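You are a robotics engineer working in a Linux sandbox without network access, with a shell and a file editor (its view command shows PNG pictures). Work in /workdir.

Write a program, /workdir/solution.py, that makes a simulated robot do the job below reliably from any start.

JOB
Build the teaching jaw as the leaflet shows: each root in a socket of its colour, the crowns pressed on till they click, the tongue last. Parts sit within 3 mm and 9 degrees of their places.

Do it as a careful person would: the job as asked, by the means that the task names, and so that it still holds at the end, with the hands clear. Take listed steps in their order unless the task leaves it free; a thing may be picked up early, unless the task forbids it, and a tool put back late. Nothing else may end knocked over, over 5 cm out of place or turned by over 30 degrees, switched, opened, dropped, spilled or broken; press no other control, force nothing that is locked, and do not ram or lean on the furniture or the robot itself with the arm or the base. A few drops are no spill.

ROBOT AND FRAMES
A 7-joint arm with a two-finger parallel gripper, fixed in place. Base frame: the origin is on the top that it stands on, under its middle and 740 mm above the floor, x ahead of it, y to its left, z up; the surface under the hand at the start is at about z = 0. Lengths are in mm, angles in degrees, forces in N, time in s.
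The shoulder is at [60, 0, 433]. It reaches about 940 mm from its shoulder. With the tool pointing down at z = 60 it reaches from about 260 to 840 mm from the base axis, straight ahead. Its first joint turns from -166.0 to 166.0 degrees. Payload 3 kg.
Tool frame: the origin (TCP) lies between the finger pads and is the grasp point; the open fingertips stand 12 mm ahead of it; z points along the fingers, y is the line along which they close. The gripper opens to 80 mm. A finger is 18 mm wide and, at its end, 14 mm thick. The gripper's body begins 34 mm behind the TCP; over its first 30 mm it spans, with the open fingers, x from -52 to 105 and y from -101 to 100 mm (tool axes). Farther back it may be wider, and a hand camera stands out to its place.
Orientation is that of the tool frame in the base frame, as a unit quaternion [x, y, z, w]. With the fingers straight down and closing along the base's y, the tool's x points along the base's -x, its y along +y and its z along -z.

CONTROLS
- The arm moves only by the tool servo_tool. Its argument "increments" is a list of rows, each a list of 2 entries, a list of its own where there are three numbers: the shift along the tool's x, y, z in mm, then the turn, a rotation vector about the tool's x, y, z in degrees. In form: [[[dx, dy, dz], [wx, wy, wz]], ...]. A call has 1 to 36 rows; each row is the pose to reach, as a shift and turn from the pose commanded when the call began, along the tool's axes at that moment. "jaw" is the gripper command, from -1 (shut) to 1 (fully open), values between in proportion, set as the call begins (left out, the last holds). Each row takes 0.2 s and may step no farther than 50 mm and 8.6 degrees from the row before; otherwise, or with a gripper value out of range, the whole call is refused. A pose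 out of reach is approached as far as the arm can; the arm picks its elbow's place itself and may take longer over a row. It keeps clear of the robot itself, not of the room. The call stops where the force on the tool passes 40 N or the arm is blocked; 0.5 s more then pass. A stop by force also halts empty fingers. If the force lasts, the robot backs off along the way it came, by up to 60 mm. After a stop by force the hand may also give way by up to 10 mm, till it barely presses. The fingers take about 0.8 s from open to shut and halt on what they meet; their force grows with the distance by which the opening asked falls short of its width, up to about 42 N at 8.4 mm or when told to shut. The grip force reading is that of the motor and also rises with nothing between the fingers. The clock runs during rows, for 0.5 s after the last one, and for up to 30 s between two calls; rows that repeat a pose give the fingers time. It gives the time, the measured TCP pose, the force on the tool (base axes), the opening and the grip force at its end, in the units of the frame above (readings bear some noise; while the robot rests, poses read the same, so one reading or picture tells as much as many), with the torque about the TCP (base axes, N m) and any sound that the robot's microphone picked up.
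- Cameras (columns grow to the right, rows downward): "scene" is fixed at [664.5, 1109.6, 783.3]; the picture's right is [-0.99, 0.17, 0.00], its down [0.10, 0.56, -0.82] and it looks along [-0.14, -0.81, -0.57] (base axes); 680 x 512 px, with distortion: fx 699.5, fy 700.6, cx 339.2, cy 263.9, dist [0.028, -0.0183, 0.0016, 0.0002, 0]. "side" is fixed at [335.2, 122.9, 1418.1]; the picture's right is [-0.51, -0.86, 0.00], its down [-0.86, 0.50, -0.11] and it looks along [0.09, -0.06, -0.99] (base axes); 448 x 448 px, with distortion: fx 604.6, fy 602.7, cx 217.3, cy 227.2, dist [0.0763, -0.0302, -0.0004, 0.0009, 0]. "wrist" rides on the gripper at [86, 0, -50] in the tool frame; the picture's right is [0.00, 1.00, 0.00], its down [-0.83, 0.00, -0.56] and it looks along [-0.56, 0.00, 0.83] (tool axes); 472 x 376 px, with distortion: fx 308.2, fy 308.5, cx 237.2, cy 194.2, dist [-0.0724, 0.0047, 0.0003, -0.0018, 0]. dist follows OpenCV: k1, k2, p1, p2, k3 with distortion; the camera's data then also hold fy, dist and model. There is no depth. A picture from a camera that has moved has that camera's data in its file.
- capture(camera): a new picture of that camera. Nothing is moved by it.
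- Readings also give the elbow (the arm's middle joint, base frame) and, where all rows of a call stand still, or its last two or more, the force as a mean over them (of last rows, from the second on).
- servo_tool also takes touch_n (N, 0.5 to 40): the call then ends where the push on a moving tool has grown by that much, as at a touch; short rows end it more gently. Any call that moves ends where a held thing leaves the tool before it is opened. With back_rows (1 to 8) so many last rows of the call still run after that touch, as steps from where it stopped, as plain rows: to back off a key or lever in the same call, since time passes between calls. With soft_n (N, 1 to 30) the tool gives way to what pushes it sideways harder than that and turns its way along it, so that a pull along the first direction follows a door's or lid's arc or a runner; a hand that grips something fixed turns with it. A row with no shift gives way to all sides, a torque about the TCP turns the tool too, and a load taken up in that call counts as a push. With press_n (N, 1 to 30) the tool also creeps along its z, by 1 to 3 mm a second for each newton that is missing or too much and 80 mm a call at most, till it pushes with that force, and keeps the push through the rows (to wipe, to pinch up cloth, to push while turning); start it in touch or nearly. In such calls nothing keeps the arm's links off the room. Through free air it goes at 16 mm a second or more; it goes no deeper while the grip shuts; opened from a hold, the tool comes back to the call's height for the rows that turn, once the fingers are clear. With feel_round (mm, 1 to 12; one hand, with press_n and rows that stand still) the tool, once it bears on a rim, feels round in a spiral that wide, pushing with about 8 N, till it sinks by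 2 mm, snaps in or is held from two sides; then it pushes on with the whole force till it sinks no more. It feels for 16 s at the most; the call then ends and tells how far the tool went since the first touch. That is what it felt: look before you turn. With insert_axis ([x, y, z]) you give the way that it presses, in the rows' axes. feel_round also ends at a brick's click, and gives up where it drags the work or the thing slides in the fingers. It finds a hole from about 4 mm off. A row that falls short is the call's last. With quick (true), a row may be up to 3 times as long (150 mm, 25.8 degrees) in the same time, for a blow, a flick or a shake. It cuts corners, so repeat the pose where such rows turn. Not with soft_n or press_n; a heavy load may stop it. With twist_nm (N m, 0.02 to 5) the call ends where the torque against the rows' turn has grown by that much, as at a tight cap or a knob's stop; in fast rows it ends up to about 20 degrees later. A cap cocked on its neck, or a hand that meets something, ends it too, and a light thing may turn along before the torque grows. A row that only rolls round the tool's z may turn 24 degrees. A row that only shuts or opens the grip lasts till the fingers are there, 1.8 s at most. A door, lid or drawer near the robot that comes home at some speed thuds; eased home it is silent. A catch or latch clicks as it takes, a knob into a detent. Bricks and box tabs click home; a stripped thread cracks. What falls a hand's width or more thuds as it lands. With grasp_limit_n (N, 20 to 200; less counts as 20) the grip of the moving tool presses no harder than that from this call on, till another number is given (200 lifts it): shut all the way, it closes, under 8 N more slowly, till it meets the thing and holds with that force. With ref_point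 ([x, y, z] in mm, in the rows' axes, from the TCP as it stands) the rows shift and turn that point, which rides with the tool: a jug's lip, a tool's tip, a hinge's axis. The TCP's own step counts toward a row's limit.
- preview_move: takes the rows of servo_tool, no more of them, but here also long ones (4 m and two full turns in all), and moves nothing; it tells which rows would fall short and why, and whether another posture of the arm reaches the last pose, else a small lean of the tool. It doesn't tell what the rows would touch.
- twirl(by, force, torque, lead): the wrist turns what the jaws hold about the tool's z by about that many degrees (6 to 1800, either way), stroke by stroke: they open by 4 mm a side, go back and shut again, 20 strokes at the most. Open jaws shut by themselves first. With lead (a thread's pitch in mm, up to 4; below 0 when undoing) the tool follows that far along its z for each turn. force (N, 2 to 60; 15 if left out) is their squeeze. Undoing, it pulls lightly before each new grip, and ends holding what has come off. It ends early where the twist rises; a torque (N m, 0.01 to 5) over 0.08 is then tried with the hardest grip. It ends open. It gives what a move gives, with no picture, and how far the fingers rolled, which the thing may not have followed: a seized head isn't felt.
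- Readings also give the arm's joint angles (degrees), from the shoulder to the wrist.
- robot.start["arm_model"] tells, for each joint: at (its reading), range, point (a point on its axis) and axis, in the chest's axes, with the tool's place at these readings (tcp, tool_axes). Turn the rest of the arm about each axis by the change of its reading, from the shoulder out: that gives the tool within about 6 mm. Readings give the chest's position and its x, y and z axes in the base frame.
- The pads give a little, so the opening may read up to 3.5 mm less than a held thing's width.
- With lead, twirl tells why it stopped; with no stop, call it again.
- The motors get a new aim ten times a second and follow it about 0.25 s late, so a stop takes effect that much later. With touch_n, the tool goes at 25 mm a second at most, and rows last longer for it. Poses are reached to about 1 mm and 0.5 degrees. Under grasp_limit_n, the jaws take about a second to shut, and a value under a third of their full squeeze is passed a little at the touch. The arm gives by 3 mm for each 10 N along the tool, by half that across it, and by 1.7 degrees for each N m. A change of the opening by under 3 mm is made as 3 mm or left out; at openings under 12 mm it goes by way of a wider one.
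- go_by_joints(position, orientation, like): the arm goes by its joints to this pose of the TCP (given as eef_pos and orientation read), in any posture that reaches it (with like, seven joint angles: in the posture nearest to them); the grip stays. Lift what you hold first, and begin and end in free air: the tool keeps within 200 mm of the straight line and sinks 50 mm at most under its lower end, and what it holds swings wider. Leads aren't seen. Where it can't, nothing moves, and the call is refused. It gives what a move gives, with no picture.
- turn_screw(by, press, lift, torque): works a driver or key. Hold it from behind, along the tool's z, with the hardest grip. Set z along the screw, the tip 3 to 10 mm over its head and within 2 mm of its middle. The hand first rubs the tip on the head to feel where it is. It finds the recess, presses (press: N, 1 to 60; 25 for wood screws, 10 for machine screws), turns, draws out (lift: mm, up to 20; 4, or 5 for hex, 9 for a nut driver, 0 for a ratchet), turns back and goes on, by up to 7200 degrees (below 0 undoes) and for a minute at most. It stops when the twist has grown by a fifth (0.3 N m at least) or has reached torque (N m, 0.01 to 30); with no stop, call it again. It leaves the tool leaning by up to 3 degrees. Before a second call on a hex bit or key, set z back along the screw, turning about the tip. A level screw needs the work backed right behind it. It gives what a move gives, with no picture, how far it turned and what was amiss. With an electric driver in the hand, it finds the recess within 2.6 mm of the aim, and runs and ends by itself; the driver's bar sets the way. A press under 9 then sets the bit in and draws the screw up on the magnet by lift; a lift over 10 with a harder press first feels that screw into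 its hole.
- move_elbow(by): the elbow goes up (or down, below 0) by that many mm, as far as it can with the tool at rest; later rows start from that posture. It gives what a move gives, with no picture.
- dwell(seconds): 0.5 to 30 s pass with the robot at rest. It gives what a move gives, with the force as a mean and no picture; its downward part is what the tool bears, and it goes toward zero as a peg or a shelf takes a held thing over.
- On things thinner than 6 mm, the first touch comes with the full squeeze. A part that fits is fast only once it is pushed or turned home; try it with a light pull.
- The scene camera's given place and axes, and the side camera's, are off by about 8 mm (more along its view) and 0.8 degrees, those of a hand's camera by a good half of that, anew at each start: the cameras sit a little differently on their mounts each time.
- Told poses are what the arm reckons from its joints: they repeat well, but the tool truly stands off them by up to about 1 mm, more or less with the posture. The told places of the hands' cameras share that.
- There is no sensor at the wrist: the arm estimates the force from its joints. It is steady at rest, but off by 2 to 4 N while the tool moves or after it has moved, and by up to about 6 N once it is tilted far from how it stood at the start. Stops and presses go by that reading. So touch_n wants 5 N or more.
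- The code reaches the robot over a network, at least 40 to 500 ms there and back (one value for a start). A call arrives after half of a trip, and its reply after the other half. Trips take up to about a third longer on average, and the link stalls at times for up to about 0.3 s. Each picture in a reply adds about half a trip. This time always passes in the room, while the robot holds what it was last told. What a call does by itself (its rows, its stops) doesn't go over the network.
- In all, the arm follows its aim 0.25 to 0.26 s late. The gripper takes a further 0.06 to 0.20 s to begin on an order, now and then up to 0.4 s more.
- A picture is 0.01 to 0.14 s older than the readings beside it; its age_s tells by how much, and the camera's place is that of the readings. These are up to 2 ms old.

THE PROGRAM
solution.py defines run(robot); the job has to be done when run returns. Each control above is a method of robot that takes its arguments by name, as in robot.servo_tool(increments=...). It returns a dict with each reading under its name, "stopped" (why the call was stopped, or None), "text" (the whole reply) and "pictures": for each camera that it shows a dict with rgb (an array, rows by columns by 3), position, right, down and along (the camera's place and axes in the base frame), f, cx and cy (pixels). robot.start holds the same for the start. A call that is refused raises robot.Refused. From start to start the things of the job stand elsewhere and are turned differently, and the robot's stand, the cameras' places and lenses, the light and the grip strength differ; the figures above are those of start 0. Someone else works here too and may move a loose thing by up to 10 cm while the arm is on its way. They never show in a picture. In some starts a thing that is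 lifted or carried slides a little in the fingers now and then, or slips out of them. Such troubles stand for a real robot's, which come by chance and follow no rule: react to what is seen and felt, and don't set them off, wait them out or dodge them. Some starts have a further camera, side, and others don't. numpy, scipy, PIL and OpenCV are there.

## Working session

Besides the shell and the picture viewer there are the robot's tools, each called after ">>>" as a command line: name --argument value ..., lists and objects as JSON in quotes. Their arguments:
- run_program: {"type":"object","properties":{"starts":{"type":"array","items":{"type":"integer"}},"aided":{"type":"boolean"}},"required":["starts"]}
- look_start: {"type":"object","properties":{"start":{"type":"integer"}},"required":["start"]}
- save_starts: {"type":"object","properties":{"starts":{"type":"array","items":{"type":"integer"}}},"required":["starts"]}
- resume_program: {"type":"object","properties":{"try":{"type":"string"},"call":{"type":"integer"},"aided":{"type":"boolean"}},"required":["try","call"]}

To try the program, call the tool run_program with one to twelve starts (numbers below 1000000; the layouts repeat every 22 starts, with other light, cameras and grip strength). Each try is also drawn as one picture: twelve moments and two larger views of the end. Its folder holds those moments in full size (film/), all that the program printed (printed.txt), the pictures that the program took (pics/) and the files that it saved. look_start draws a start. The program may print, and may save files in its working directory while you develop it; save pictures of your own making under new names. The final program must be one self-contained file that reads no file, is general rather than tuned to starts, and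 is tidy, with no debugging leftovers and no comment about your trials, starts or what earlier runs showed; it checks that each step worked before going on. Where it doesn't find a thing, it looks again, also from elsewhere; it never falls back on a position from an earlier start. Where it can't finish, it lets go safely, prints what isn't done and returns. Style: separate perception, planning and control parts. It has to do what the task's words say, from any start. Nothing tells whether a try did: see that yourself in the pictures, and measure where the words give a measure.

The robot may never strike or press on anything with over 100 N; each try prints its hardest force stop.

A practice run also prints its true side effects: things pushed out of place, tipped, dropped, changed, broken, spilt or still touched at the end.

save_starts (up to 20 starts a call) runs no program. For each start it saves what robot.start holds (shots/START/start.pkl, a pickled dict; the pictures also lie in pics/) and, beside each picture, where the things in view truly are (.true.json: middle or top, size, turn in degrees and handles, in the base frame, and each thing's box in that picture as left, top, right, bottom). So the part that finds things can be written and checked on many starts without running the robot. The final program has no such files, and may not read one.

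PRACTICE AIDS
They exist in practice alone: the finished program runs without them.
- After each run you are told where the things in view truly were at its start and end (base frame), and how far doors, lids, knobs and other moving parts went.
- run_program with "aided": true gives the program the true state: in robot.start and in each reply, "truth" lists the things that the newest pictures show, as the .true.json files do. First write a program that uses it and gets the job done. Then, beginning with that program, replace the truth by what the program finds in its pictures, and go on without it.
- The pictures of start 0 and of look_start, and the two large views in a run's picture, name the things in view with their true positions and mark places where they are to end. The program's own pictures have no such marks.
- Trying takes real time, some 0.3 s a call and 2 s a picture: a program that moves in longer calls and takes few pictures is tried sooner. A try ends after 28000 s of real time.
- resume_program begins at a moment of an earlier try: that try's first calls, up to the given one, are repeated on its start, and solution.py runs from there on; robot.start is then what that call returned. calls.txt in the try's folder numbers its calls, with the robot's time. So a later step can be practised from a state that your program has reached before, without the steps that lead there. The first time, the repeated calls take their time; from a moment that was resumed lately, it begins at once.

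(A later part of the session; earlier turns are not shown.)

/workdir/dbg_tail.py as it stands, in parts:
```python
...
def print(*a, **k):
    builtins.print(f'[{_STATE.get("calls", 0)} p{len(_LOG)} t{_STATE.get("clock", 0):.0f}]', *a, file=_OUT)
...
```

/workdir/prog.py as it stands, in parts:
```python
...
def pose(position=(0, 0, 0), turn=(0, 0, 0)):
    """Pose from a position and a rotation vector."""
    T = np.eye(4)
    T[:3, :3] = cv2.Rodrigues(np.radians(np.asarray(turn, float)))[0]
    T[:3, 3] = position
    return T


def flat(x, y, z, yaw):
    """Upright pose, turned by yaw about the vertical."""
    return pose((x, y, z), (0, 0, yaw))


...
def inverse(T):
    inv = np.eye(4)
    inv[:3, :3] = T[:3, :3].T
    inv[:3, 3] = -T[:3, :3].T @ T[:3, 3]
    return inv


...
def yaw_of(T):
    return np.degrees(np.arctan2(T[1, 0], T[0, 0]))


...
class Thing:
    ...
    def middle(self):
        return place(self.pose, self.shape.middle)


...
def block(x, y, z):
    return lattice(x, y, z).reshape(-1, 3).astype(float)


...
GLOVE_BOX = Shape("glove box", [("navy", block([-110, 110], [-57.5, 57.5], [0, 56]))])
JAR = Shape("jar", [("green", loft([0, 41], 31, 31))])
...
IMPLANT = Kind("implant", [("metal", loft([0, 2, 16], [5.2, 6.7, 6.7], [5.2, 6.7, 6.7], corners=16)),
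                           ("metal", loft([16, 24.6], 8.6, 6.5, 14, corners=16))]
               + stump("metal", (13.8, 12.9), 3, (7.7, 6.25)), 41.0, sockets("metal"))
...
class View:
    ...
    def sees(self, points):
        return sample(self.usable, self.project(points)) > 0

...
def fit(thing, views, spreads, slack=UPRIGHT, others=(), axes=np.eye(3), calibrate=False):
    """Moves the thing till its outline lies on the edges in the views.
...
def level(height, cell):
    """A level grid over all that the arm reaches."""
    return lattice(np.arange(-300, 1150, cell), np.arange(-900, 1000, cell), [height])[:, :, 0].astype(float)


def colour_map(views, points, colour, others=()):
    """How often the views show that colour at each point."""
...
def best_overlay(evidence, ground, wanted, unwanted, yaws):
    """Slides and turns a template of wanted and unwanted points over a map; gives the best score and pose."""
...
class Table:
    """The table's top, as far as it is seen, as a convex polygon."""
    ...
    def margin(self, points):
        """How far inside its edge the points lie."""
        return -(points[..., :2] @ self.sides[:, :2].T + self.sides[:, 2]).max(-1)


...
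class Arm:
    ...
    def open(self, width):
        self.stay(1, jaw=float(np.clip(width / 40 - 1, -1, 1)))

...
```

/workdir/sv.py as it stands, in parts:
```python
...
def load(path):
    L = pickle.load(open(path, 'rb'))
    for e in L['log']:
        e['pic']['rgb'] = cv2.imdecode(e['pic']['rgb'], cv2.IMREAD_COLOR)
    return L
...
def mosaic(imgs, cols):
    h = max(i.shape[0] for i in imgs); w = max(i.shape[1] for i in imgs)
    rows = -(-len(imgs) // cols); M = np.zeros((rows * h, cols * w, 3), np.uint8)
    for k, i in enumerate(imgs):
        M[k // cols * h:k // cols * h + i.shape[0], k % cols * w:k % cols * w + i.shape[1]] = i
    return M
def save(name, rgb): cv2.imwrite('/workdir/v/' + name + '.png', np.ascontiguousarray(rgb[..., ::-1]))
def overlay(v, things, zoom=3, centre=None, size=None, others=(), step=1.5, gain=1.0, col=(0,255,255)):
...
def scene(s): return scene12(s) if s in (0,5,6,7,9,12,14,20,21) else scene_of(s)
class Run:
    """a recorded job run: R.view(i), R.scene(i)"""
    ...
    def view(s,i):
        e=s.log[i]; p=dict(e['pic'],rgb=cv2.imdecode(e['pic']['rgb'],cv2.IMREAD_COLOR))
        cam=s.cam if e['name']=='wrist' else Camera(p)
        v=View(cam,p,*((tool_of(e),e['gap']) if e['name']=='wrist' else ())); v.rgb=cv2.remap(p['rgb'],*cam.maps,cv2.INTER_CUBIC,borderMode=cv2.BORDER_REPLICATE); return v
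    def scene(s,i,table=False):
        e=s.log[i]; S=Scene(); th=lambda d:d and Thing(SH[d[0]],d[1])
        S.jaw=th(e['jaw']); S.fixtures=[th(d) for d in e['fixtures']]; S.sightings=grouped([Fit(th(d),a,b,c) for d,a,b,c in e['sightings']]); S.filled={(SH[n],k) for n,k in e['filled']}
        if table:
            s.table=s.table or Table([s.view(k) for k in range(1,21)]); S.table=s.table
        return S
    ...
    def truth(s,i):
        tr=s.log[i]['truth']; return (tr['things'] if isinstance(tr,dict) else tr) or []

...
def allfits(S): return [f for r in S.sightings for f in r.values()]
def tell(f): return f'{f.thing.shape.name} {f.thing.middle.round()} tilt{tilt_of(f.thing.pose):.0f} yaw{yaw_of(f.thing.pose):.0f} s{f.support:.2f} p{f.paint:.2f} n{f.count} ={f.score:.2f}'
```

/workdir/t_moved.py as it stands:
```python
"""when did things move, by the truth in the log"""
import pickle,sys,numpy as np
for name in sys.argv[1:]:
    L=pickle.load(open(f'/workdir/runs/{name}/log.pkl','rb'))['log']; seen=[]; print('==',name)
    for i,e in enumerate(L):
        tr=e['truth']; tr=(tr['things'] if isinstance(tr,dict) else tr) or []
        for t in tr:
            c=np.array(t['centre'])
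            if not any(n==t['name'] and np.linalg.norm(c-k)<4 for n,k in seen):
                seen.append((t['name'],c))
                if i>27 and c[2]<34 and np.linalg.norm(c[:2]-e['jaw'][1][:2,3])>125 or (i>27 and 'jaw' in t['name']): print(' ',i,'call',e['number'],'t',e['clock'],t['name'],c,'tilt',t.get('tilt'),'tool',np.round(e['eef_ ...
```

```bash
cd /workdir && for s in 63 54 66 64; do echo == $s; grep -nE "Setback|JAM|NOT HOME|NO ROUTE|STOPPED|THUMB|DRAG|survey" runs/023_start$s/out.txt | cut -c1-160 | head -24; done; grep -B3 -A2 "passed its limit" runs/023_start64/calls2.txt | cut -c1-260 | head -20
```

```text
== 63
1:[55 p27 t85] survey [] ['leaflet', 'tray', 'tray', 'jar'] 0.38
173:[466 p135 t874] Setback: what looks like the implant may be something else.
174:[473 p138 t884] Setback: the implant isn't where it was.
177:[486 p144 t956] Setback: there is no way to take the implant.
179:[493 p147 t992] Setback: there is no way to take the implant.
181:[498 p149 t1027] Setback: there is no way to take the implant.
183:[505 p152 t1064] Setback: what looks like the implant may be something else.
184:[514 p155 t1102] Setback: the implant isn't where it was.
187:[537 p166 t1202] Setback: the implant isn't where it was.
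190:[552 p173 t1262] Setback: what looks like the implant may be something else.
191:[559 p176 t1288] Setback: the implant isn't where it was.
194:[572 p182 t1335] Setback: what looks like the implant may be something else.
195:[575 p183 t1348] Setback: the implant isn't where it was.
211:[640 p215 t1457] survey [('implant', 1)] ['leaflet', 'tray', 'tray', 'glove box', 'jar'] 0.41
== 54
1:[55 p27 t89] survey [] ['leaflet', 'tray', 'tray', 'glove box', 'jar'] 0.39
28:[118 p43 t238] Setback: the incisor slipped out of the fingers.
35:[148 p51 t301] Setback: the incisor slipped out of the fingers.
139:[490 p148 t993] survey [] ['leaflet', 'tray', 'tray', 'glove box', 'jar'] 0.44
153:[520 p155 t1080] Setback: the fingers didn't close on the wisdom tooth.
162:[548 p163 t1136] Setback: the wisdom tooth slipped out of the fingers.
227:[691 p201 t1433] Setback: the gold crown slipped out of the fingers.
259:[799 p226 t1633] Setback: the gold crown slipped out of the fingers.
== 66
1:[54 p27 t75] survey [] ['leaflet', 'tray', 'tray', 'glove box', 'jar'] 0.43
97:[286 p85 t525] Setback: the hand met something on its way down to the molar.
111:[319 p94 t584] Setback: the molar isn't where it was.
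119:[345 p102 t681] Setback: the hand met something on its way down to the molar.
== 64
1:[54 p27 t73] survey [] ['leaflet', 'tray', 'tray', 'glove box', 'jar'] 0.33
8:[70 p31 t141] Setback: the incisor slipped out of the fingers.
15:[87 p38 t190] DRAG incisor [284.  79.   6.] [-18.  30.   0.] lean74 askew14 roll11 w0.0+0 tcp[-21.  -6.  42.] tools 10->10 cost11.4 TABLE [242. 114.] tilt84
249:[718 p182 t1412]    THUMB True [ 1.2 -0.1  3.1]
259:[755 p188 t1467]    THUMB True [0.3 0.5 1.9]
715 servo_tool [[0, 0, 0], [0, 0, 0]] {'jaw': -1, 'grasp_limit_n': 36} -> t1407.9 [346.1, 125.4, 106.8] F[-1.0, -1.3, -1.5] gap0.0 gf21.3 - None q[22.9, 19.1, 2.4, 166.5, 6.8, -5.2, 84.2]
716 servo_tool [[0.2, 0.5, 17.8], [0.1, 0.0, -0.0]] {} -> t1409.0 [345.5, 125.8, 89.5] F[-0.6, -4.3, -1.1] gap0.0 gf21.9 - None q[22.4, 23.8, 2.9, 165.0, 6.8, -8.4, 84.1]
717 servo_tool [[-0.2, 0.3, 12.1], [0.0, 0.0, 0.0]] {'touch_n': 12} -> t1411.3 [347.0, 125.5, 80.1] F[-1.5, -2.2, -0.7] gap0.0 gf21.7 stopped in row 8: the force on the tool changed by as much as was asked; th None q[22.1, 26.2, 3.0, 164.0, 6.8, -9.8, 83.9]
718 servo_tool [[0, 0, 0], [0, 0, 0]] {'press_n': 18, 'insert_axis': [-0.002866675595874706, 0.006614943895920085, 0.9999740120064531]} -> t1412.5 [347.4, 125.6, 80.4] F[-1.7, -1.0, 0.0] gap0.0 gf0.1 stopped in row 3: the force on the tool passed its limit at 
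719 servo_tool [[0.1, -0.2, -26.4], [0.0, 0.0, 0.0]] {} -> t1413.6 [347.8, 125.6, 104.2] F[0.8, -1.9, -3.2] gap0.0 gf0.0 - None q[22.7, 19.9, 2.7, 166.0, 7.5, -5.8, 83.5]
720 servo_tool [[0.5, -1.6, -2.6], [0.2, 0.0, 0.0]] {} -> t1414.6 [346.3, 126.3, 107.8] F[1.5, -0.6, -3.1] gap0.0 gf0.0 - None q[23.0, 18.9, 2.6, 166.5, 7.7, -5.3, 83.6]
```

```bash
cd /workdir && export OMP_NUM_THREADS=1 && sed -n '160,222p' runs/023_start63/out.txt | cut -c1-180; python t_moved.py 023_start63 | head -20; sed -n '243,252p' runs/023_start64/out.txt | cut -c1-180; sed -n '708,719p' runs/023_start64/calls2.txt | cut -c1-420
```

```text
[440 p128 t811]    seating incisor 1 0.54 0.55 n228 proud 0.1 ratio 3.23 [ 0.5  0.1 -0.2]
[440 p128 t811]    seating incisor 2 0.54 0.83 n223 proud 0.1 ratio 3.56 [ 0.8  0.3 -0.5]
[440 p128 t811]    seating incisor 3 0.52 0.55 n229 proud 0.2 ratio 2.90 [0.5 0.8 0.1]
[448 p131 t833]    close 0.65 0.81 n389 =0.47
[448 p131 t833] molar stump [811.5 261.7  19.3] yaw 1 tilt 0 lean10 askew0 roll0 w17.9+9 tcp[ 0. -0. 44.] tools 10->10 cost2.8 seat0 z18
[450 p132 t848]    hover 0.72 0.89 125 [1.5 0.7] [0.4 0.1] 0.62 0.84
[454 p132 t856]    grip 17.0 17.9
[458 p133 t862]    hold 0.37 [ 0.9  0.4 -0.3] [ 0.8 -0.7 -0. ]
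[458 p133 t862]    jaw 0.49/0.40 n157 shift 0.9
[460 p133 t866]    short 0.4 [ 0.2 -0.1] [-0.3, -0.3, -0.8] False 
[460 p133 t866]    short 0.4 [ 0.2 -0.1] [-0.3, -0.3, -0.8] False 
[464 p134 t870]    seating molar stump 0 0.76 0.86 n69 proud 1.1 ratio 3.35 [ 0.1  0.8 -0.2]
[466 p135 t874]    close 0.18 0.77 n126 =0.11
[466 p135 t874] Setback: what looks like the implant may be something else.
[473 p138 t884] Setback: the implant isn't where it was.
[482 p142 t922]    about [930. 158.  19.] [1, 1]
[486 p144 t956]    close 0.24 0.77 n112 =0.13
[486 p144 t956] Setback: there is no way to take the implant.
[493 p147 t992]    close 0.31 0.84 n77 =0.17
[493 p147 t992] Setback: there is no way to take the implant.
[498 p149 t1027]    close 0.36 0.87 n31 =0.14
[498 p149 t1027] Setback: there is no way to take the implant.
[505 p152 t1064]    close 0.19 0.81 n174 =0.12
[505 p152 t1064] Setback: what looks like the implant may be something else.
[514 p155 t1102] Setback: the implant isn't where it was.
[523 p159 t1131]    about [926. 179.  19.] [1, 1]
[531 p163 t1167]    search [929. 121.  20.] [1, 1]
[537 p166 t1202] Setback: the implant isn't where it was.
[546 p170 t1227]    about [957. 207.  19.] [1, 1]
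[552 p173 t1262]    close 0.23 0.62 n187 =0.12
[552 p173 t1262] Setback: what looks like the implant may be something else.
[559 p176 t1288] Setback: the implant isn't where it was.
[568 p180 t1312]    about [968. 229.  19.] [1, 1]
[572 p182 t1335]    close 0.23 0.75 n111 =0.13
[572 p182 t1335] Setback: what looks like the implant may be something else.
[575 p183 t1348] Setback: the implant isn't where it was.
[588 p189 t1371]    find jaw True [0.2 0.1] 0.41
[588 p189 t1371]    seating molar stump 0 0.61 0.58 n310 proud 0.4 ratio 3.20 [-0.9  0.3 -0.4]
[588 p189 t1371]    seating wisdom tooth 0 0.55 0.71 n398 proud 0.5 ratio 4.26 [-0.2 -0.1  0.2]
[588 p189 t1371]    seating wisdom tooth 1 0.50 0.67 n430 proud 0.1 ratio 5.31 [-0.6  0.8  0. ]
[588 p189 t1371]    seating molar 0 0.47 0.80 n486 proud 0.4 ratio 3.99 [-0.4  0.3 -1.1]
[588 p189 t1371]    seating molar 1 0.49 0.70 n491 proud 0.4 ratio 4.34 [-0.4  0.4  1. ]
[588 p189 t1371]    seating premolar 0 0.54 0.52 n335 proud 0.0 ratio 2.70 [-0.  -0.2  0.5]
[588 p189 t1371]    seating premolar 1 0.51 0.57 n316 proud 0.0 ratio 2.33 [ 0.4 -0.6  0.1]
[588 p189 t1371]    seating premolar 2 0.49 0.62 n318 proud -0.4 ratio 3.12 [ 0.2 -0.1 -0.6]
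[588 p189 t1371]    seating canine 0 0.52 0.60 n290 proud 0.4 ratio 2.36 [-1.1 -0.5  0.1]
[588 p189 t1371]    seating canine 1 0.53 0.50 n285 proud 0.1 ratio 2.44 [-0.1  0.4 -0.3]
[588 p189 t1371]    seating incisor 0 0.53 0.56 n252 proud -0.1 ratio 2.54 [-0.3  0.1  0.9]
[588 p189 t1371]    seating incisor 1 0.57 0.55 n256 proud -0.2 ratio 2.67 [ 0.4 -0.   0.1]
[588 p189 t1371]    seating incisor 2 0.60 0.57 n262 proud -0.2 ratio 2.87 [ 0.5  0.5 -0.2]
[588 p189 t1371]    seating incisor 3 0.58 0.55 n264 proud -0.1 ratio 2.94 [ 0.3  0.7 -0.4]
[640 p215 t1457] survey [('implant', 1)] ['leaflet', 'tray', 'tray', 'glove box', 'jar'] 0.41
[648 p219 t1499]    about [995. 197.  19.] [0, 1]
[657 p223 t1518]    search [1042.  235.   21.] [0, 1]
[666 p227 t1539]    search [929. 122.  21.] [0, 1]
[674 p231 t1562]    search [928. 348.  21.] [0, 1]
[685 p235 t1593]    unmoved tray 0.59 n156 [0.4 0. ]
[685 p235 t1593]    search [815. 234.  20.] [0, 1]
[697 p239 t1622]    search [816.   8.  20.] [0, 1]
[710 p243 t1648]    unmoved jaw 0.31 n230 [1.6 0.3]
[710 p243 t1648]    unmoved tray 0.46 n204 [0.4 0.3]
[710 p243 t1648]    search [703. 121.  20.] [0, 1]
[719 p247 t1665]    unmoved jaw 0.31 n225 [1.1 0.2]
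== 023_start63
  28 call 60 t 121.0 model implant [357. 303.  11.] tilt 74 tool [372. 262. 120.]
  98 call 344 t 644.0 model molar [448. 525.  24.] tilt 0 tool [438. 525. 118.]
  292 call 837 t 1993.8 model implant [375. 351.  20.] tilt 0 tool [408. 369. 108.]
  303 call 884 t 2075.3 model premolar stump [ 275. -274.   20.] tilt 0 tool [ 302. -323.   98.]
[699 p181 t1385]    grip 23.0 23.6
[704 p182 t1393]    hold 0.12 [-0.1  0.1 -0.9] [ 0.2 -0.1  0.1]
[704 p182 t1393]    loose 0.15 [-0.1  0.1  1.9] [ 0.5 -0.2 -0. ]
[704 p182 t1393]    jaw 0.41/0.39 n181 shift 0.7
[708 p182 t1400]    short 2.6 [0.7 0.2] [-1.7, 0.0, -0.4] False 
[708 p182 t1400]    short 2.6 [0.7 0.2] [-1.7, 0.0, -0.4] False 
[718 p182 t1412]    THUMB True [ 1.2 -0.1  3.1]
[722 p183 t1416]    seating steel crown 0 0.43 0.68 n61 proud 0.3 ratio 7.99 [ 0.1  0.3 -0. ]
[729 p186 t1427]    close 0.63 0.80 n361 =0.45
[729 p186 t1427] gold crown [644.  478.7   8.9] yaw 146 tilt 0 lean0 askew0 roll0 w28.5+9 tcp[ 0. -0. 14.] tools 0->0 cost1.7 seat0 z45
```

```bash
cd /workdir && cat src/40_arm.py
```

```text
# ======================================================================================
# Control
# ======================================================================================

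SQUEEZE = 36
GIVE = 0.3  # mm by which the arm gives for each newton along the tool


class Arm:
    def __init__(self, robot):
        self.robot = robot
        self.cameras = {name: Camera(picture) for name, picture in robot.start["pictures"].items()}
        self.clicked = False
        self.read(robot.start)

    def read(self, reply, target=None):
        """Takes in the readings. Rows count from the commanded pose, which lies between target and reading."""
        self.pose = pose(reply["eef_pos"])
        self.pose[:3, :3] = Rotation.from_quat(reply["orientation"]).as_matrix()
        self.joints, self.gap = np.array(reply["joint angles"]), reply["finger_gap"]
        self.force, self.stopped = reply["ft_force"], reply.get("stopped")
        self.struck = "passed its limit" in (self.stopped or "")
        self.clicked |= any(sound in (reply.get("heard") or "") for sound in ("snap", "click"))
        self.commanded = self.pose
        if target is not None and not self.stopped and np.all(np.less(difference(self.pose, target), (2, 1))):
            self.commanded = between(self.pose, target, 0.6)

    def swing(self, target, posture):
        self.read(self.robot.go_by_joints(position=target[:3, 3].tolist(), like=np.asarray(posture).tolist(),
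                                          orientation=Rotation.from_matrix(target[:3, :3]).as_quat().tolist()), target)

    def rows(self, target, speed, hold=1):
        distance, angle = difference(self.commanded, target)
        count = int(min(35 - hold, max(distance / (0.2 * speed), angle / 6)) + 1)
        steps = [inverse(self.commanded) @ between(self.commanded, target, min(1, k / count))
                 for k in range(1, count + hold + 1)]
        return [[step[:3, 3].tolist(), turn_of(step).tolist()] for step in steps]

    def move(self, target, speed=120, hold=1, **options):
        """Goes along a straight line and tells whether it got there."""
        self.read(self.robot.servo_tool(increments=self.rows(target, speed, hold), **options), target)
        return difference(self.pose, target)[0] < 2 and not self.struck

    def feel(self, target, speed=25):
        """Goes slowly along a straight line, as far as nothing resists."""
        return self.move(target, speed, touch_n=12)

    def stay(self, rows, **options):
        self.read(self.robot.servo_tool(increments=[[[0, 0, 0], [0, 0, 0]]] * rows, **options), self.commanded)

    def open(self, width):
        self.stay(1, jaw=float(np.clip(width / 40 - 1, -1, 1)))

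    def open_exactly(self, width):
        """The fingers don't make small changes, so these go by way of a wider opening."""
        if 0.5 < abs(width - self.gap) < 3.5:
            self.open(width + 8)
        self.open(width)

    def shut(self):
        self.stay(2, jaw=-1, grasp_limit_n=SQUEEZE)

    def grip(self, width, narrowest):
        """Shuts the fingers on something of about that width, and tells whether they hold it.

        Where they close at a slant, one of them could wedge against something, so then they go in steps: first
        nearly up to the part, and then so far that they keep hold of it if it turns between them.
        """
        before, opening = self.force, width + 9.5
        while abs(self.pose[2, 1]) > 0.03 and self.gap < opening + 1.5:
            opening -= 8
            self.open(opening)
            if self.struck or self.gap < narrowest or np.linalg.norm(np.subtract(self.force, before)) > 15:
                return False
        self.shut()
        if self.stopped and not self.struck:
            self.shut()
        return narrowest < self.gap < width + 3 and not self.stopped

    def tighten(self):
        self.stay(1, jaw=-1, grasp_limit_n=200)

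    def bearing(self, force):
        """The options that make a call push straight down with that force."""
        return dict(press_n=force, insert_axis=(-self.pose[2, :3]).tolist())

    def ease_off(self):
        if not self.stopped:
            self.commanded = shifted(self.pose, -GIVE * max(self.force[2], 0) * UP)
            self.move(self.pose, 25)

    def press(self, force, rows=5, **options):
        self.stay(rows, **self.bearing(force), **options)
        self.ease_off()

    def wipe(self, way, force):
        """Goes sideways while it pushes down."""
        self.stay(3, **self.bearing(force))
        self.move(shifted(self.commanded, way), 25, **self.bearing(force))
        self.ease_off()

    def press_till_click(self, forces, floor=0):
        """Presses harder and harder, as long as the tool is above the floor; tells whether a click has been heard."""
        for force in forces:
            if not self.clicked and self.pose[2, 3] > floor:
                self.press(force)
        return self.clicked

    def look(self, name="wrist"):
        picture = self.robot.capture(camera=name)["pictures"][name]
        return View(self.cameras[name], picture, *((self.pose, self.gap) if name == "wrist" else ()))
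```

```bash
cd /workdir && export OMP_NUM_THREADS=1 && sed -n '718p' runs/023_start64/calls2.txt | cut -c1-900; grep -n "passed its limit" runs/023_start64/calls2.txt | cut -c170-700; sed -n '222,262p' runs/023_start63/out.txt | cut -c1-170 | grep -v unmoved; cat > t_tmp.py <<'EOF'
from sv import *
R=Run('023_start63')
for i in (0,5,10,20,26,27,28,29,40,200,214):
    print(i,[(t['centre'],t.get('tilt')) for t in R.truth(i) if t['name']=='model implant'])
S=R.scene(28)
print(*[tell(f) for f in allfits(S) if f.thing.shape is IMPLANT],sep='\n')
ims=[]
for i in range(1,27):
    v=R.view(i)
    if v.sees(np.array([357,303,11.])): im=overlay(v,[],4,(357,303,11),70); cv2.putText(im,str(i),(5,20),0,.7,(255,255,0),2); ims.append(im)
ims=ims[:8]
for i in (132+2,135,136,141,143,146,150,152):
    v=R.view(i); S=R.scene(i+2); im=overlay(v,[f.thing for f in allfits(S) if f.thing.shape is IMPLANT],2,(930,158,19),140,step=3); cv2.putText(im,str(i),(5,20),0,.7,(255,255,0),2); ims.append(im)
save('a',mosaic(ims,4))
EOF
python t_tmp.py
```

```text
4] F[-1.7, -1.0, 0.0] gap0.0 gf0.1 stopped in row 3: the force on the tool passed its limit at 54 N (the readi snap q[22.1, 26.1, 3.0, 163.9, 6.9, -9.6, 83.8]
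[719 p247 t1665]    search [627. 293.   8.] [0, 1]
[727 p251 t1693]    search [329.  -5.   8.] [0, 1]
[735 p255 t1719]    search [814. 461.  20.] [0, 1]
[744 p259 t1755]    search [702. 347.  20.] [0, 1]
[752 p263 t1776]    search [589. 234.  20.] [0, 1]
[764 p267 t1809]    search [ 704. -105.   20.] [0, 1]
[773 p271 t1827]    search [590.   7.  20.] [0, 1]
[781 p275 t1843]    search [701. 573.  20.] [0, 1]
[791 p279 t1868]    search [588. 460.  20.] [0, 1]
[801 p283 t1888]    search [476. 120.  20.] [0, 1]
[809 p287 t1927]    search [475. 346.  20.] [1, 1]
[817 p290 t1950]    close 0.32 0.62 n304 =0.17
[817 p290 t1950] implant [357.2 303.7  10.6] yaw 177 tilt 74 lean25 askew0 roll0 w15.4+9 tcp[-0.  0. 44.] tools 49->25 cost3.2 TABLE [375. 350.] tilt0
[820 p291 t1964]    hover 0.29 0.68 103 [0.7 0.1] [0.3 0.6] 0.30 0.63
[824 p291 t1972]    grip 15.1 15.4
[829 p292 t1980]    hold 0.30 [ 0.2 -0.  -0.7] [ 0.1  0.5 -0.2]
[832 p292 t1988]    short 0.5 [-0.   0.2] [-1.4, -1.3, 3.5] False 
[842 p295 t2003]    close 0.45 0.81 n296 =0.32
[842 p295 t2003] implant [375.5 350.9  19.3] yaw 121 tilt 0 lean0 askew0 roll0 w12.5+9 tcp[ 0.  0. 41.] tools 0->0 cost1.2 seat0 z18
[844 p296 t2009]    hover 0.51 0.94 82 [0.5 0.7] [0.2 0.9] 0.42 0.84
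[849 p296 t2017]    grip 12.2 12.5
[853 p297 t2022]    hold 0.17 [ 0.3 -0.1 -0.2] [-0.   0.1 -0.4]
[853 p297 t2022]    jaw 0.53/0.41 n137 shift 0.8
[855 p297 t2027]    short 1.2 [0.1 0. ] [0.0, 0.3, -1.1] False 
[855 p297 t2027]    short 1.2 [0.1 0. ] [0.0, 0.3, -1.1] False 
0 [([425.0, 314.0, 20.0], 0)]
5 [([425.0, 314.0, 20.0], 0)]
10 [([425.0, 314.0, 20.0], 0)]
20 [([425.0, 314.0, 20.0], 0)]
26 [([425.0, 314.0, 20.0], 0)]
27 [([331.0, 326.0, 17.0], 123)]
28 [([357.0, 303.0, 11.0], 74)]
29 [([357.0, 303.0, 11.0], 74)]
40 [([357.0, 303.0, 11.0], 74)]
200 [([357.0, 303.0, 11.0], 74)]
214 [([357.0, 303.0, 11.0], 74)]
implant [426. 312.  19.] tilt0 yaw58 s0.28 p0.84 n367 =0.21
implant [980. 192.  19.] tilt0 yaw54 s0.18 p0.77 n126 =0.11
implant [970. 180.  19.] tilt0 yaw63 s0.19 p0.62 n133 =0.09
implant [974. 219.  19.] tilt0 yaw122 s0.17 p0.64 n118 =0.08
```

View /workdir/v/a.png

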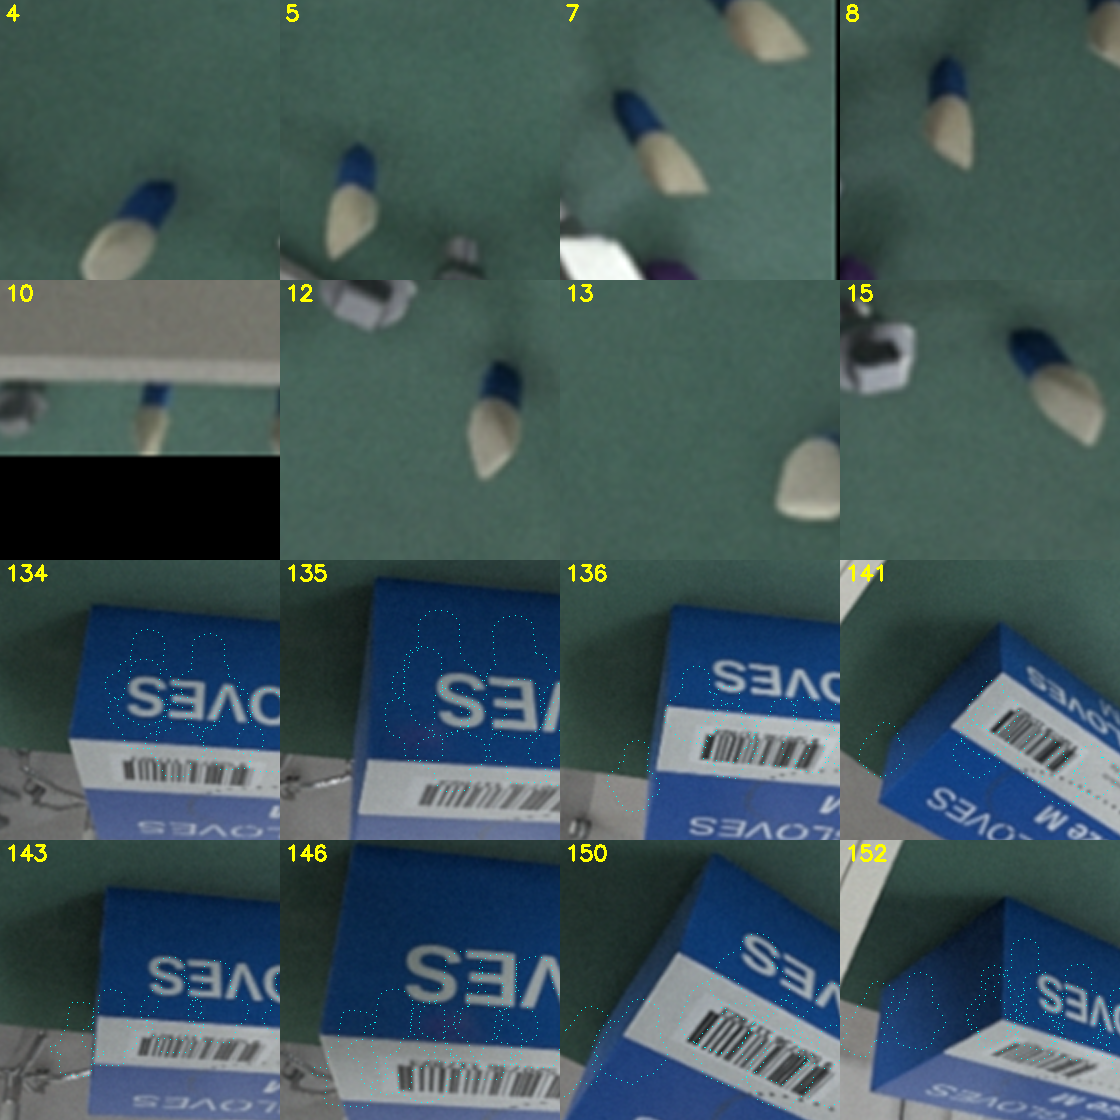

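```bash
cd /workdir && export OMP_NUM_THREADS=1 && cat src/22_find.py && sed -n '52,60p' runs/023_start63/calls2.txt | cut -c1-230; grep -h "survey" runs/02[23]_start*/out.txt | grep -vc "glove box"; grep "survey" runs/02[23]_start*/out.txt | grep -v "glove box.*jar" | cut -c1-150
```

```text
# ======================================================================================
# Perception: finding the jaw and the fixtures
# ======================================================================================

def level(height, cell):
    """A level grid over all that the arm reaches."""
    return lattice(np.arange(-300, 1150, cell), np.arange(-900, 1000, cell), [height])[:, :, 0].astype(float)


def colour_map(views, points, colour, others=()):
    """How often the views show that colour at each point."""
    like = seen = 0
    for view in views:
        shown = view.usable.copy()
        for thing in others:
            view.cover(shown, thing, 0)
        pixels = view.project(points)
        weight = sample(shown, pixels)
        like, seen = like + weight * likeness(view.tones(pixels), colour), seen + weight
    return like / (seen + 0.3)


def best_overlay(evidence, ground, wanted, unwanted, yaws):
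    """Slides and turns a template of wanted and unwanted points over a map; gives the best score and pose."""
    cell = ground[1, 0, 0] - ground[0, 0, 0]
    reach = int(np.linalg.norm(np.vstack([wanted, unwanted])[:, :2], axis=1).max() / cell) + 1
    best = (-np.inf, None)
    for yaw in yaws:
        kernel = np.zeros((2 * reach + 1,) * 2, np.float32)
        for points, sign in ((wanted, 1), (unwanted, -1)):
            cells = np.round(place(flat(0, 0, 0, yaw), points)[:, :2] / cell).astype(int) + reach
            np.add.at(kernel, tuple(cells.T), sign / len(points))
        scores = sum(cv2.filter2D(values.astype(np.float32), -1, weights, borderType=cv2.BORDER_CONSTANT)
                     for values, weights in ((evidence, kernel.clip(0)), (evidence.clip(0), kernel.clip(max=0))))
        at = np.unravel_index(scores.argmax(), scores.shape)
        if scores[at] > best[0]:
            best = (scores[at], flat(*ground[at][:2], 0, yaw))
    return best


def spot_jaw(views):
    """Roughly where the jaw stands, from its pink arch, or None."""
    ground = level(30, 6)
    arch = [flat(x, y, 0, yaw) for x, y, yaw in ARCH]
    wanted = [place(spot, block([-7, 7], [-15, 15], [0])) for spot in arch] + [block([-12, 12], [-9, 11, 31, 51], [0])]
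    unwanted = [place(spot, block([-7, 7], [-45], [0])) for spot in arch]
    unwanted += [block([-46, 46], [15, 35, 55, 75], [0]), block([-90, -30, 30, 90], [105], [0])]
    score, found = best_overlay(colour_map(views, ground, "pink"), ground, np.vstack(wanted), np.vstack(unwanted),
                                range(0, 360, 4))
    return Thing(JAW, found) if score > 0.25 else None


def fit_jaw(jaw, views, others=(), calibrate=False, slack=UPRIGHT):
    """The jaw fitted by its outline and then by its sockets' rims."""
    body = fit(jaw, views, [6, 4, 3, 2, 1.5, 1], slack, others, calibrate=calibrate)
    rims = fit(Thing(RIMS, body.thing.pose), views, [1.5, 1, 0.8, 0.6], (1, 1, 0.01, 0.01, 0.01, 0.3), others,
               calibrate=calibrate)
    count = body.count + rims.count
    support = (body.support * body.count + rims.support * rims.count) / max(count, 1)
    return Fit(Thing(JAW, (rims if rims.count > 60 else body).thing.pose), support, body.paint, count)


class Table:
    """The table's top, as far as it is seen, as a convex polygon."""

    def __init__(self, views):
        ground = level(0, 10)
        green = ndimage.binary_opening(colour_map(views, ground, "table") > 0.35, np.ones((3, 3)))
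        self.sides = ConvexHull(ground[green][:, :2]).equations

    def margin(self, points):
        """How far inside its edge the points lie."""
        return -(points[..., :2] @ self.sides[:, :2].T + self.sides[:, 2]).max(-1)


def find_fixture(shape, views, others, table):
    """A thing of one colour that stands on the table, found by its footprint, or None."""
    colour = shape.colours[0]
    ground = level(0 if shape is LEAFLET else shape.corners[:, 2].max(), 8)
    evidence = colour_map(views, ground, colour, others) * (table.margin(ground) > 0)
    evidence = ndimage.grey_closing(evidence, 7) - 0.5 * colour_map(views, ground, "table", others)
    inner, outer = (shape.middle + block(*[np.linspace(-half, half, 12) for half in shape.half[:2] + margin], [0])
                    for margin in (-6, 16))
    outer = outer[(np.abs(outer - shape.middle)[:, :2] > shape.half[:2] + 15).any(1)]
    _, guess = best_overlay(evidence, ground, inner, outer, range(0, 180, 5))
    centre = pose(shape.middle)
    guesses = [guess @ centre @ flat(0, y, 0, yaw) @ inverse(centre) for y in (-20, 0, 20) for yaw in (0, 180)]
    best = max((fit(Thing(shape, T), views, [16, 12, 8, 5, 3, 2, 1.5], others=others) for T in guesses),
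               key=lambda found: found.score)
    return best.thing if best.score > 0.12 else None

89 servo_tool [[-0.0, -0.2, 88.1], [0.0, 0.0, 0.1]] {'touch_n': 12} -> t178.5 [315.6, 233.3, 37.8] F[0.4, -0.9, -1.5] gap25.8 gf0.1 - None q[43.0, 36.6, -1.8, 154.9, -5.5, -11.6, -185.3]
90 servo_tool [[0, 0, 0], [0, 0, 0]] {'jaw': -1, 'grasp_limit_n': 36} -> t179.9 [315.7, 233.3, 37.8] F[0.5, -0.8, -1.4] gap16.8 gf36.3 - None q[43.0, 36.6, -1.8, 155.0, -5.5, -11.6, -185.3]
91 servo_tool [[0.0, -0.0, -30.2], [0.0, 0.0, 0.0]] {} -> t181.3 [315.9, 232.7, 68.1] F[-0.1, -0.2, -1.3] gap16.8 gf35.8 - None q[42.6, 29.7, -1.8, 158.0, -6.6, -7.7, -184.8]
92 servo_tool [[-0.0, -0.1, -57.9], [0.0, 0.0, 0.0]] {} -> t182.9 [315.9, 232.9, 125.9] F[-0.5, -0.4, -1.9] gap16.8 gf36.1 - None q[39.6, 15.8, 0.7, 162.6, -8.1, 1.7, -183.9]
93 go_by_joints [395.6 160.9 126. ] {} -> t185.0 [395.7, 160.4, 125.4] F[0.8, -0.3, -1.6] gap16.8 gf36.0 - None q[27.0, 17.5, -0.9, 158.5, 2.0, 3.6, -135.5]
95 servo_tool [[-1.5, -0.6, -1.1], [0.0, -0.2, 1.2]] {} -> t185.9 [394.8, 161.7, 127.1] F[0.8, -0.2, -1.4] gap16.8 gf35.6 - None q[26.6, 17.1, -0.2, 158.4, 2.8, 4.5, -134.7]
96 servo_tool [[-0.1, 0.2, 70.1], [0.0, 0.0, -0.0]] {'touch_n': 12} -> t189.7 [394.6, 162.2, 56.8] F[1.2, -0.3, 0.6] gap16.8 gf36.3 - None q[25.4, 32.7, 0.7, 153.0, 1.6, -5.6, -133.9]
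97 servo_tool [[0, 0, 0], [0, 0, 0]] {'jaw': -0.355} -> t190.9 [394.6, 162.2, 56.8] F[1.4, -0.1, 0.7] gap25.8 gf0.0 - None q[25.4, 32.7, 0.7, 153.0, 1.6, -5.6, -133.9]
98 servo_tool [[-0.0, -0.1, -30.0], [0.0, 0.0, 0.0]] {} -> t192.3 [393.9, 161.6, 87.5] F[0.2, -1.0, 0.2] gap25.8 gf0.1 - None q[25.5, 26.0, 0.5, 155.8, 1.0, -1.7, -133.4]
4
runs/023_start62/out.txt:[882 p275 t1858] survey [] ['leaflet', 'tray', 'tray', 'jar'] 0.41
runs/023_start62/out.txt:[1370 p498 t3125] survey [] ['leaflet', 'tray', 'tray', 'jar'] 0.43
runs/023_start63/out.txt:[55 p27 t85] survey [] ['leaflet', 'tray', 'tray', 'jar'] 0.38
runs/023_start68/out.txt:[55 p27 t86] survey [] ['leaflet', 'tray', 'tray', 'jar'] 0.42
```

```bash
cd /workdir && export OMP_NUM_THREADS=1 && grep -nE "^(5[0-9]|6[0-3]) " runs/023_start63/calls2.txt | cut -c1-200; cat > t_tmp.py <<'EOF'
from sv import *
for name,lo in (('023_start63',1),('023_start68',1),('023_start62',None)):
    R=Run(name)
    if lo is None: lo=275-26
    V=[R.view(i) for i in range(lo,lo+20)]; S=R.scene(lo+27); T=Table(V)
    print(name,[ (t['centre'],t.get('turn'),t.get('size')) for i in range(0,21) for t in R.truth(i) if 'glove' in t['name']][:1])
    others=[t for t in S.standing if t.shape not in (GLOVE_BOX,JAR)]
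    shape=GLOVE_BOX; colour='navy'; views=V; table=T
    ground = level(shape.corners[:, 2].max(), 8)
    evidence = colour_map(views, ground, colour, others) * (table.margin(ground) > 0)
    evidence = ndimage.grey_closing(evidence, 7) - 0.5 * colour_map(views, ground, "table", others)
    inner, outer = (shape.middle + block(*[np.linspace(-half, half, 12) for half in shape.half[:2] + margin], [0]) for margin in (-6, 16))
    outer = outer[(np.abs(outer - shape.middle)[:, :2] > shape.half[:2] + 15).any(1)]
    sc, guess = best_overlay(evidence, ground, inner, outer, range(0, 180, 5))
    print(' guess',round(sc,2),guess[:3,3],yaw_of(guess))
    centre = pose(shape.middle)
    guesses = [guess @ centre @ flat(0, y, 0, yaw) @ inverse(centre) for y in (-20, 0, 20) for yaw in (0, 180)]
    for G in guesses[::2]: print('  ',tell(fit(Thing(shape, G), views, [16, 12, 8, 5, 3, 2, 1.5], others=others)))
    print('  jar',[ (t.middle.round()) for t in S.fixtures if t.shape is JAR])
EOF
python t_tmp.py; python - <<'EOF'
from sv import *
import os
for d in sorted(glob.glob('runs/02[23]_start*')):
    L=pickle.load(open(d+'/log.pkl','rb'))['log']; e=L[30]
    print(d[5:],[(n,T[:2,3].round(),round(yaw_of(T))) for n,T in e['fixtures'] if n in('glove box',)],end='; ')
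EOF
```

```text
26:50 go_by_joints [470.3  19.2 146.2] {} -> t80.8 [471.2, 19.4, 145.9] F[-1.0, 0.2, -0.1] gap80.0 gf0.0 - None q[-10.6, 18.0, 8.5, 145.9, 57.5, 30.4, -146.6]
27:52 go_by_joints [578.4 127.3 146.2] {} -> t83.0 [578.5, 127.6, 145.7] F[0.7, 0.0, -1.5] gap80.0 gf0.1 - None q[10.1, 37.7, 2.1, 106.6, 4.8, 63.1, -171.2]
28:54 go_by_joints [524.4 220.9 146.2] {} -> t84.6 [525.0, 220.5, 146.5] F[0.7, 0.5, -1.3] gap80.0 gf0.1 - None q[29.1, 33.8, 0.3, 114.0, -16.5, 57.8, -198.8]
29:56 go_by_joints [419.4 301.9 102.9] {} -> t116.2 [419.1, 302.0, 103.0] F[0.0, -1.8, -1.4] gap80.0 gf0.1 - None q[36.6, 35.7, 2.2, 119.6, 3.3, 52.2, -173.8]
30:58 go_by_joints [400.8 283.6 152.8] {} -> t118.7 [400.8, 283.4, 152.5] F[-0.3, -0.2, -0.5] gap80.0 gf0.1 - None q[36.3, 20.4, 3.0, 137.9, 0.0, 35.3, -110.3]
31:59 go_by_joints [371.7 262.3 119.7] {} -> t121.0 [372.1, 262.1, 119.9] F[-0.3, -1.9, -0.9] gap80.0 gf0.0 - None q[41.7, 21.1, -1.2, 151.9, 1.0, 7.0, -50.2]
32:61 go_by_joints [339.  293.1 112.7] {} -> t125.2 [339.6, 292.5, 112.2] F[-1.0, -2.2, -1.6] gap80.0 gf0.0 - None q[89.8, 28.8, -34.1, 152.9, -0.2, 2.6, 89.3]
33:63 go_by_joints [371.1 275.8 126. ] {} -> t132.8 [371.8, 275.8, 126.3] F[-0.6, 0.0, -1.3] gap80.0 gf0.0 - None q[41.4, 20.5, 0.1, 150.8, -0.1, 8.5, -3.2]
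023_start63 []
 guess 0.43 [956. 212.   0.] 90.0
   glove box [997. 234.  28.] tilt0 yaw70 s0.13 p0.41 n324 =0.05
   glove box [979. 227.  28.] tilt0 yaw86 s0.10 p0.32 n332 =0.03
   glove box [949. 224.  28.] tilt0 yaw86 s0.11 p0.17 n510 =0.02
  jar [array([ 389., -404.,   20.])]
023_start68 []
 guess 0.43 [932. 252.   0.] 90.0
   glove box [968. 254.  28.] tilt0 yaw71 s0.10 p0.41 n388 =0.04
   glove box [951. 252.  28.] tilt0 yaw85 s0.10 p0.30 n495 =0.03
   glove box [924. 265.  28.] tilt0 yaw88 s0.10 p0.25 n558 =0.02
  jar [array([ 354., -367.,   20.])]
023_start62 []
 guess 0.48 [940. 260.   0.] 100.0
   glove box [970. 261.  28.] tilt0 yaw90 s0.13 p0.31 n400 =0.04
   glove box [954. 262.  28.] tilt0 yaw91 s0.10 p0.28 n424 =0.03
   glove box [925. 279.  28.] tilt0 yaw103 s0.10 p0.27 n492 =0.02
  jar [array([ 354., -368.,   20.])]
022_start46 [('glove box', array([960., 255.]), 51)]; 022_start48 [('glove box', array([926.,  78.]), 51)]; 022_start51 [('glove box', array([995., 150.]), 51)]; 022_start53 [('glove box', array([998., 150.]), 51)]; 022_start54 [('glove box', array([994., 149.]), 51)]; 022_start55 [('glove box', array([997., 150.]), 51)]; 022_start56 [('glove box', array([997., 149.]), 51)]; 022_start57 [('glove box', array([961., 327.]), -129)]; 022_start58 [('glove box', array([925., 221.]), 51)]; 022_start59 [('glove box', array([997., 149.]), 51)]; 022_start60 [('glove box', array([598., 709.]), 96)]; 022_start61 [('glove box', array([997., 149.]), 51)]; 023_start48 [('glove box', array([926.,  78.]), 51)]; 023_start54 [('glove box', array([994., 149.]), 51)]; 023_start62 [('glove box', array([962., 254.]), 51)]; 023_start63 []; 023_start64 [('glove box', array([925., 221.]), 51)]; 023_start65 [('glove box', array([996., 220.]), 51)]; 023_start66 [('glove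 box', array([924., 151.]), 51)]; 023_start67 [('glove box', array([926.,  77.]), 51)]; 023_start68 []; 023_start69 [('glove box', array([926.,  79.]), 51)]; 023_start70 [('glove box', array([926.,  76.]), 51)]; 023_start71 [('glove box', array([996., 149.]), 51)]; 
```

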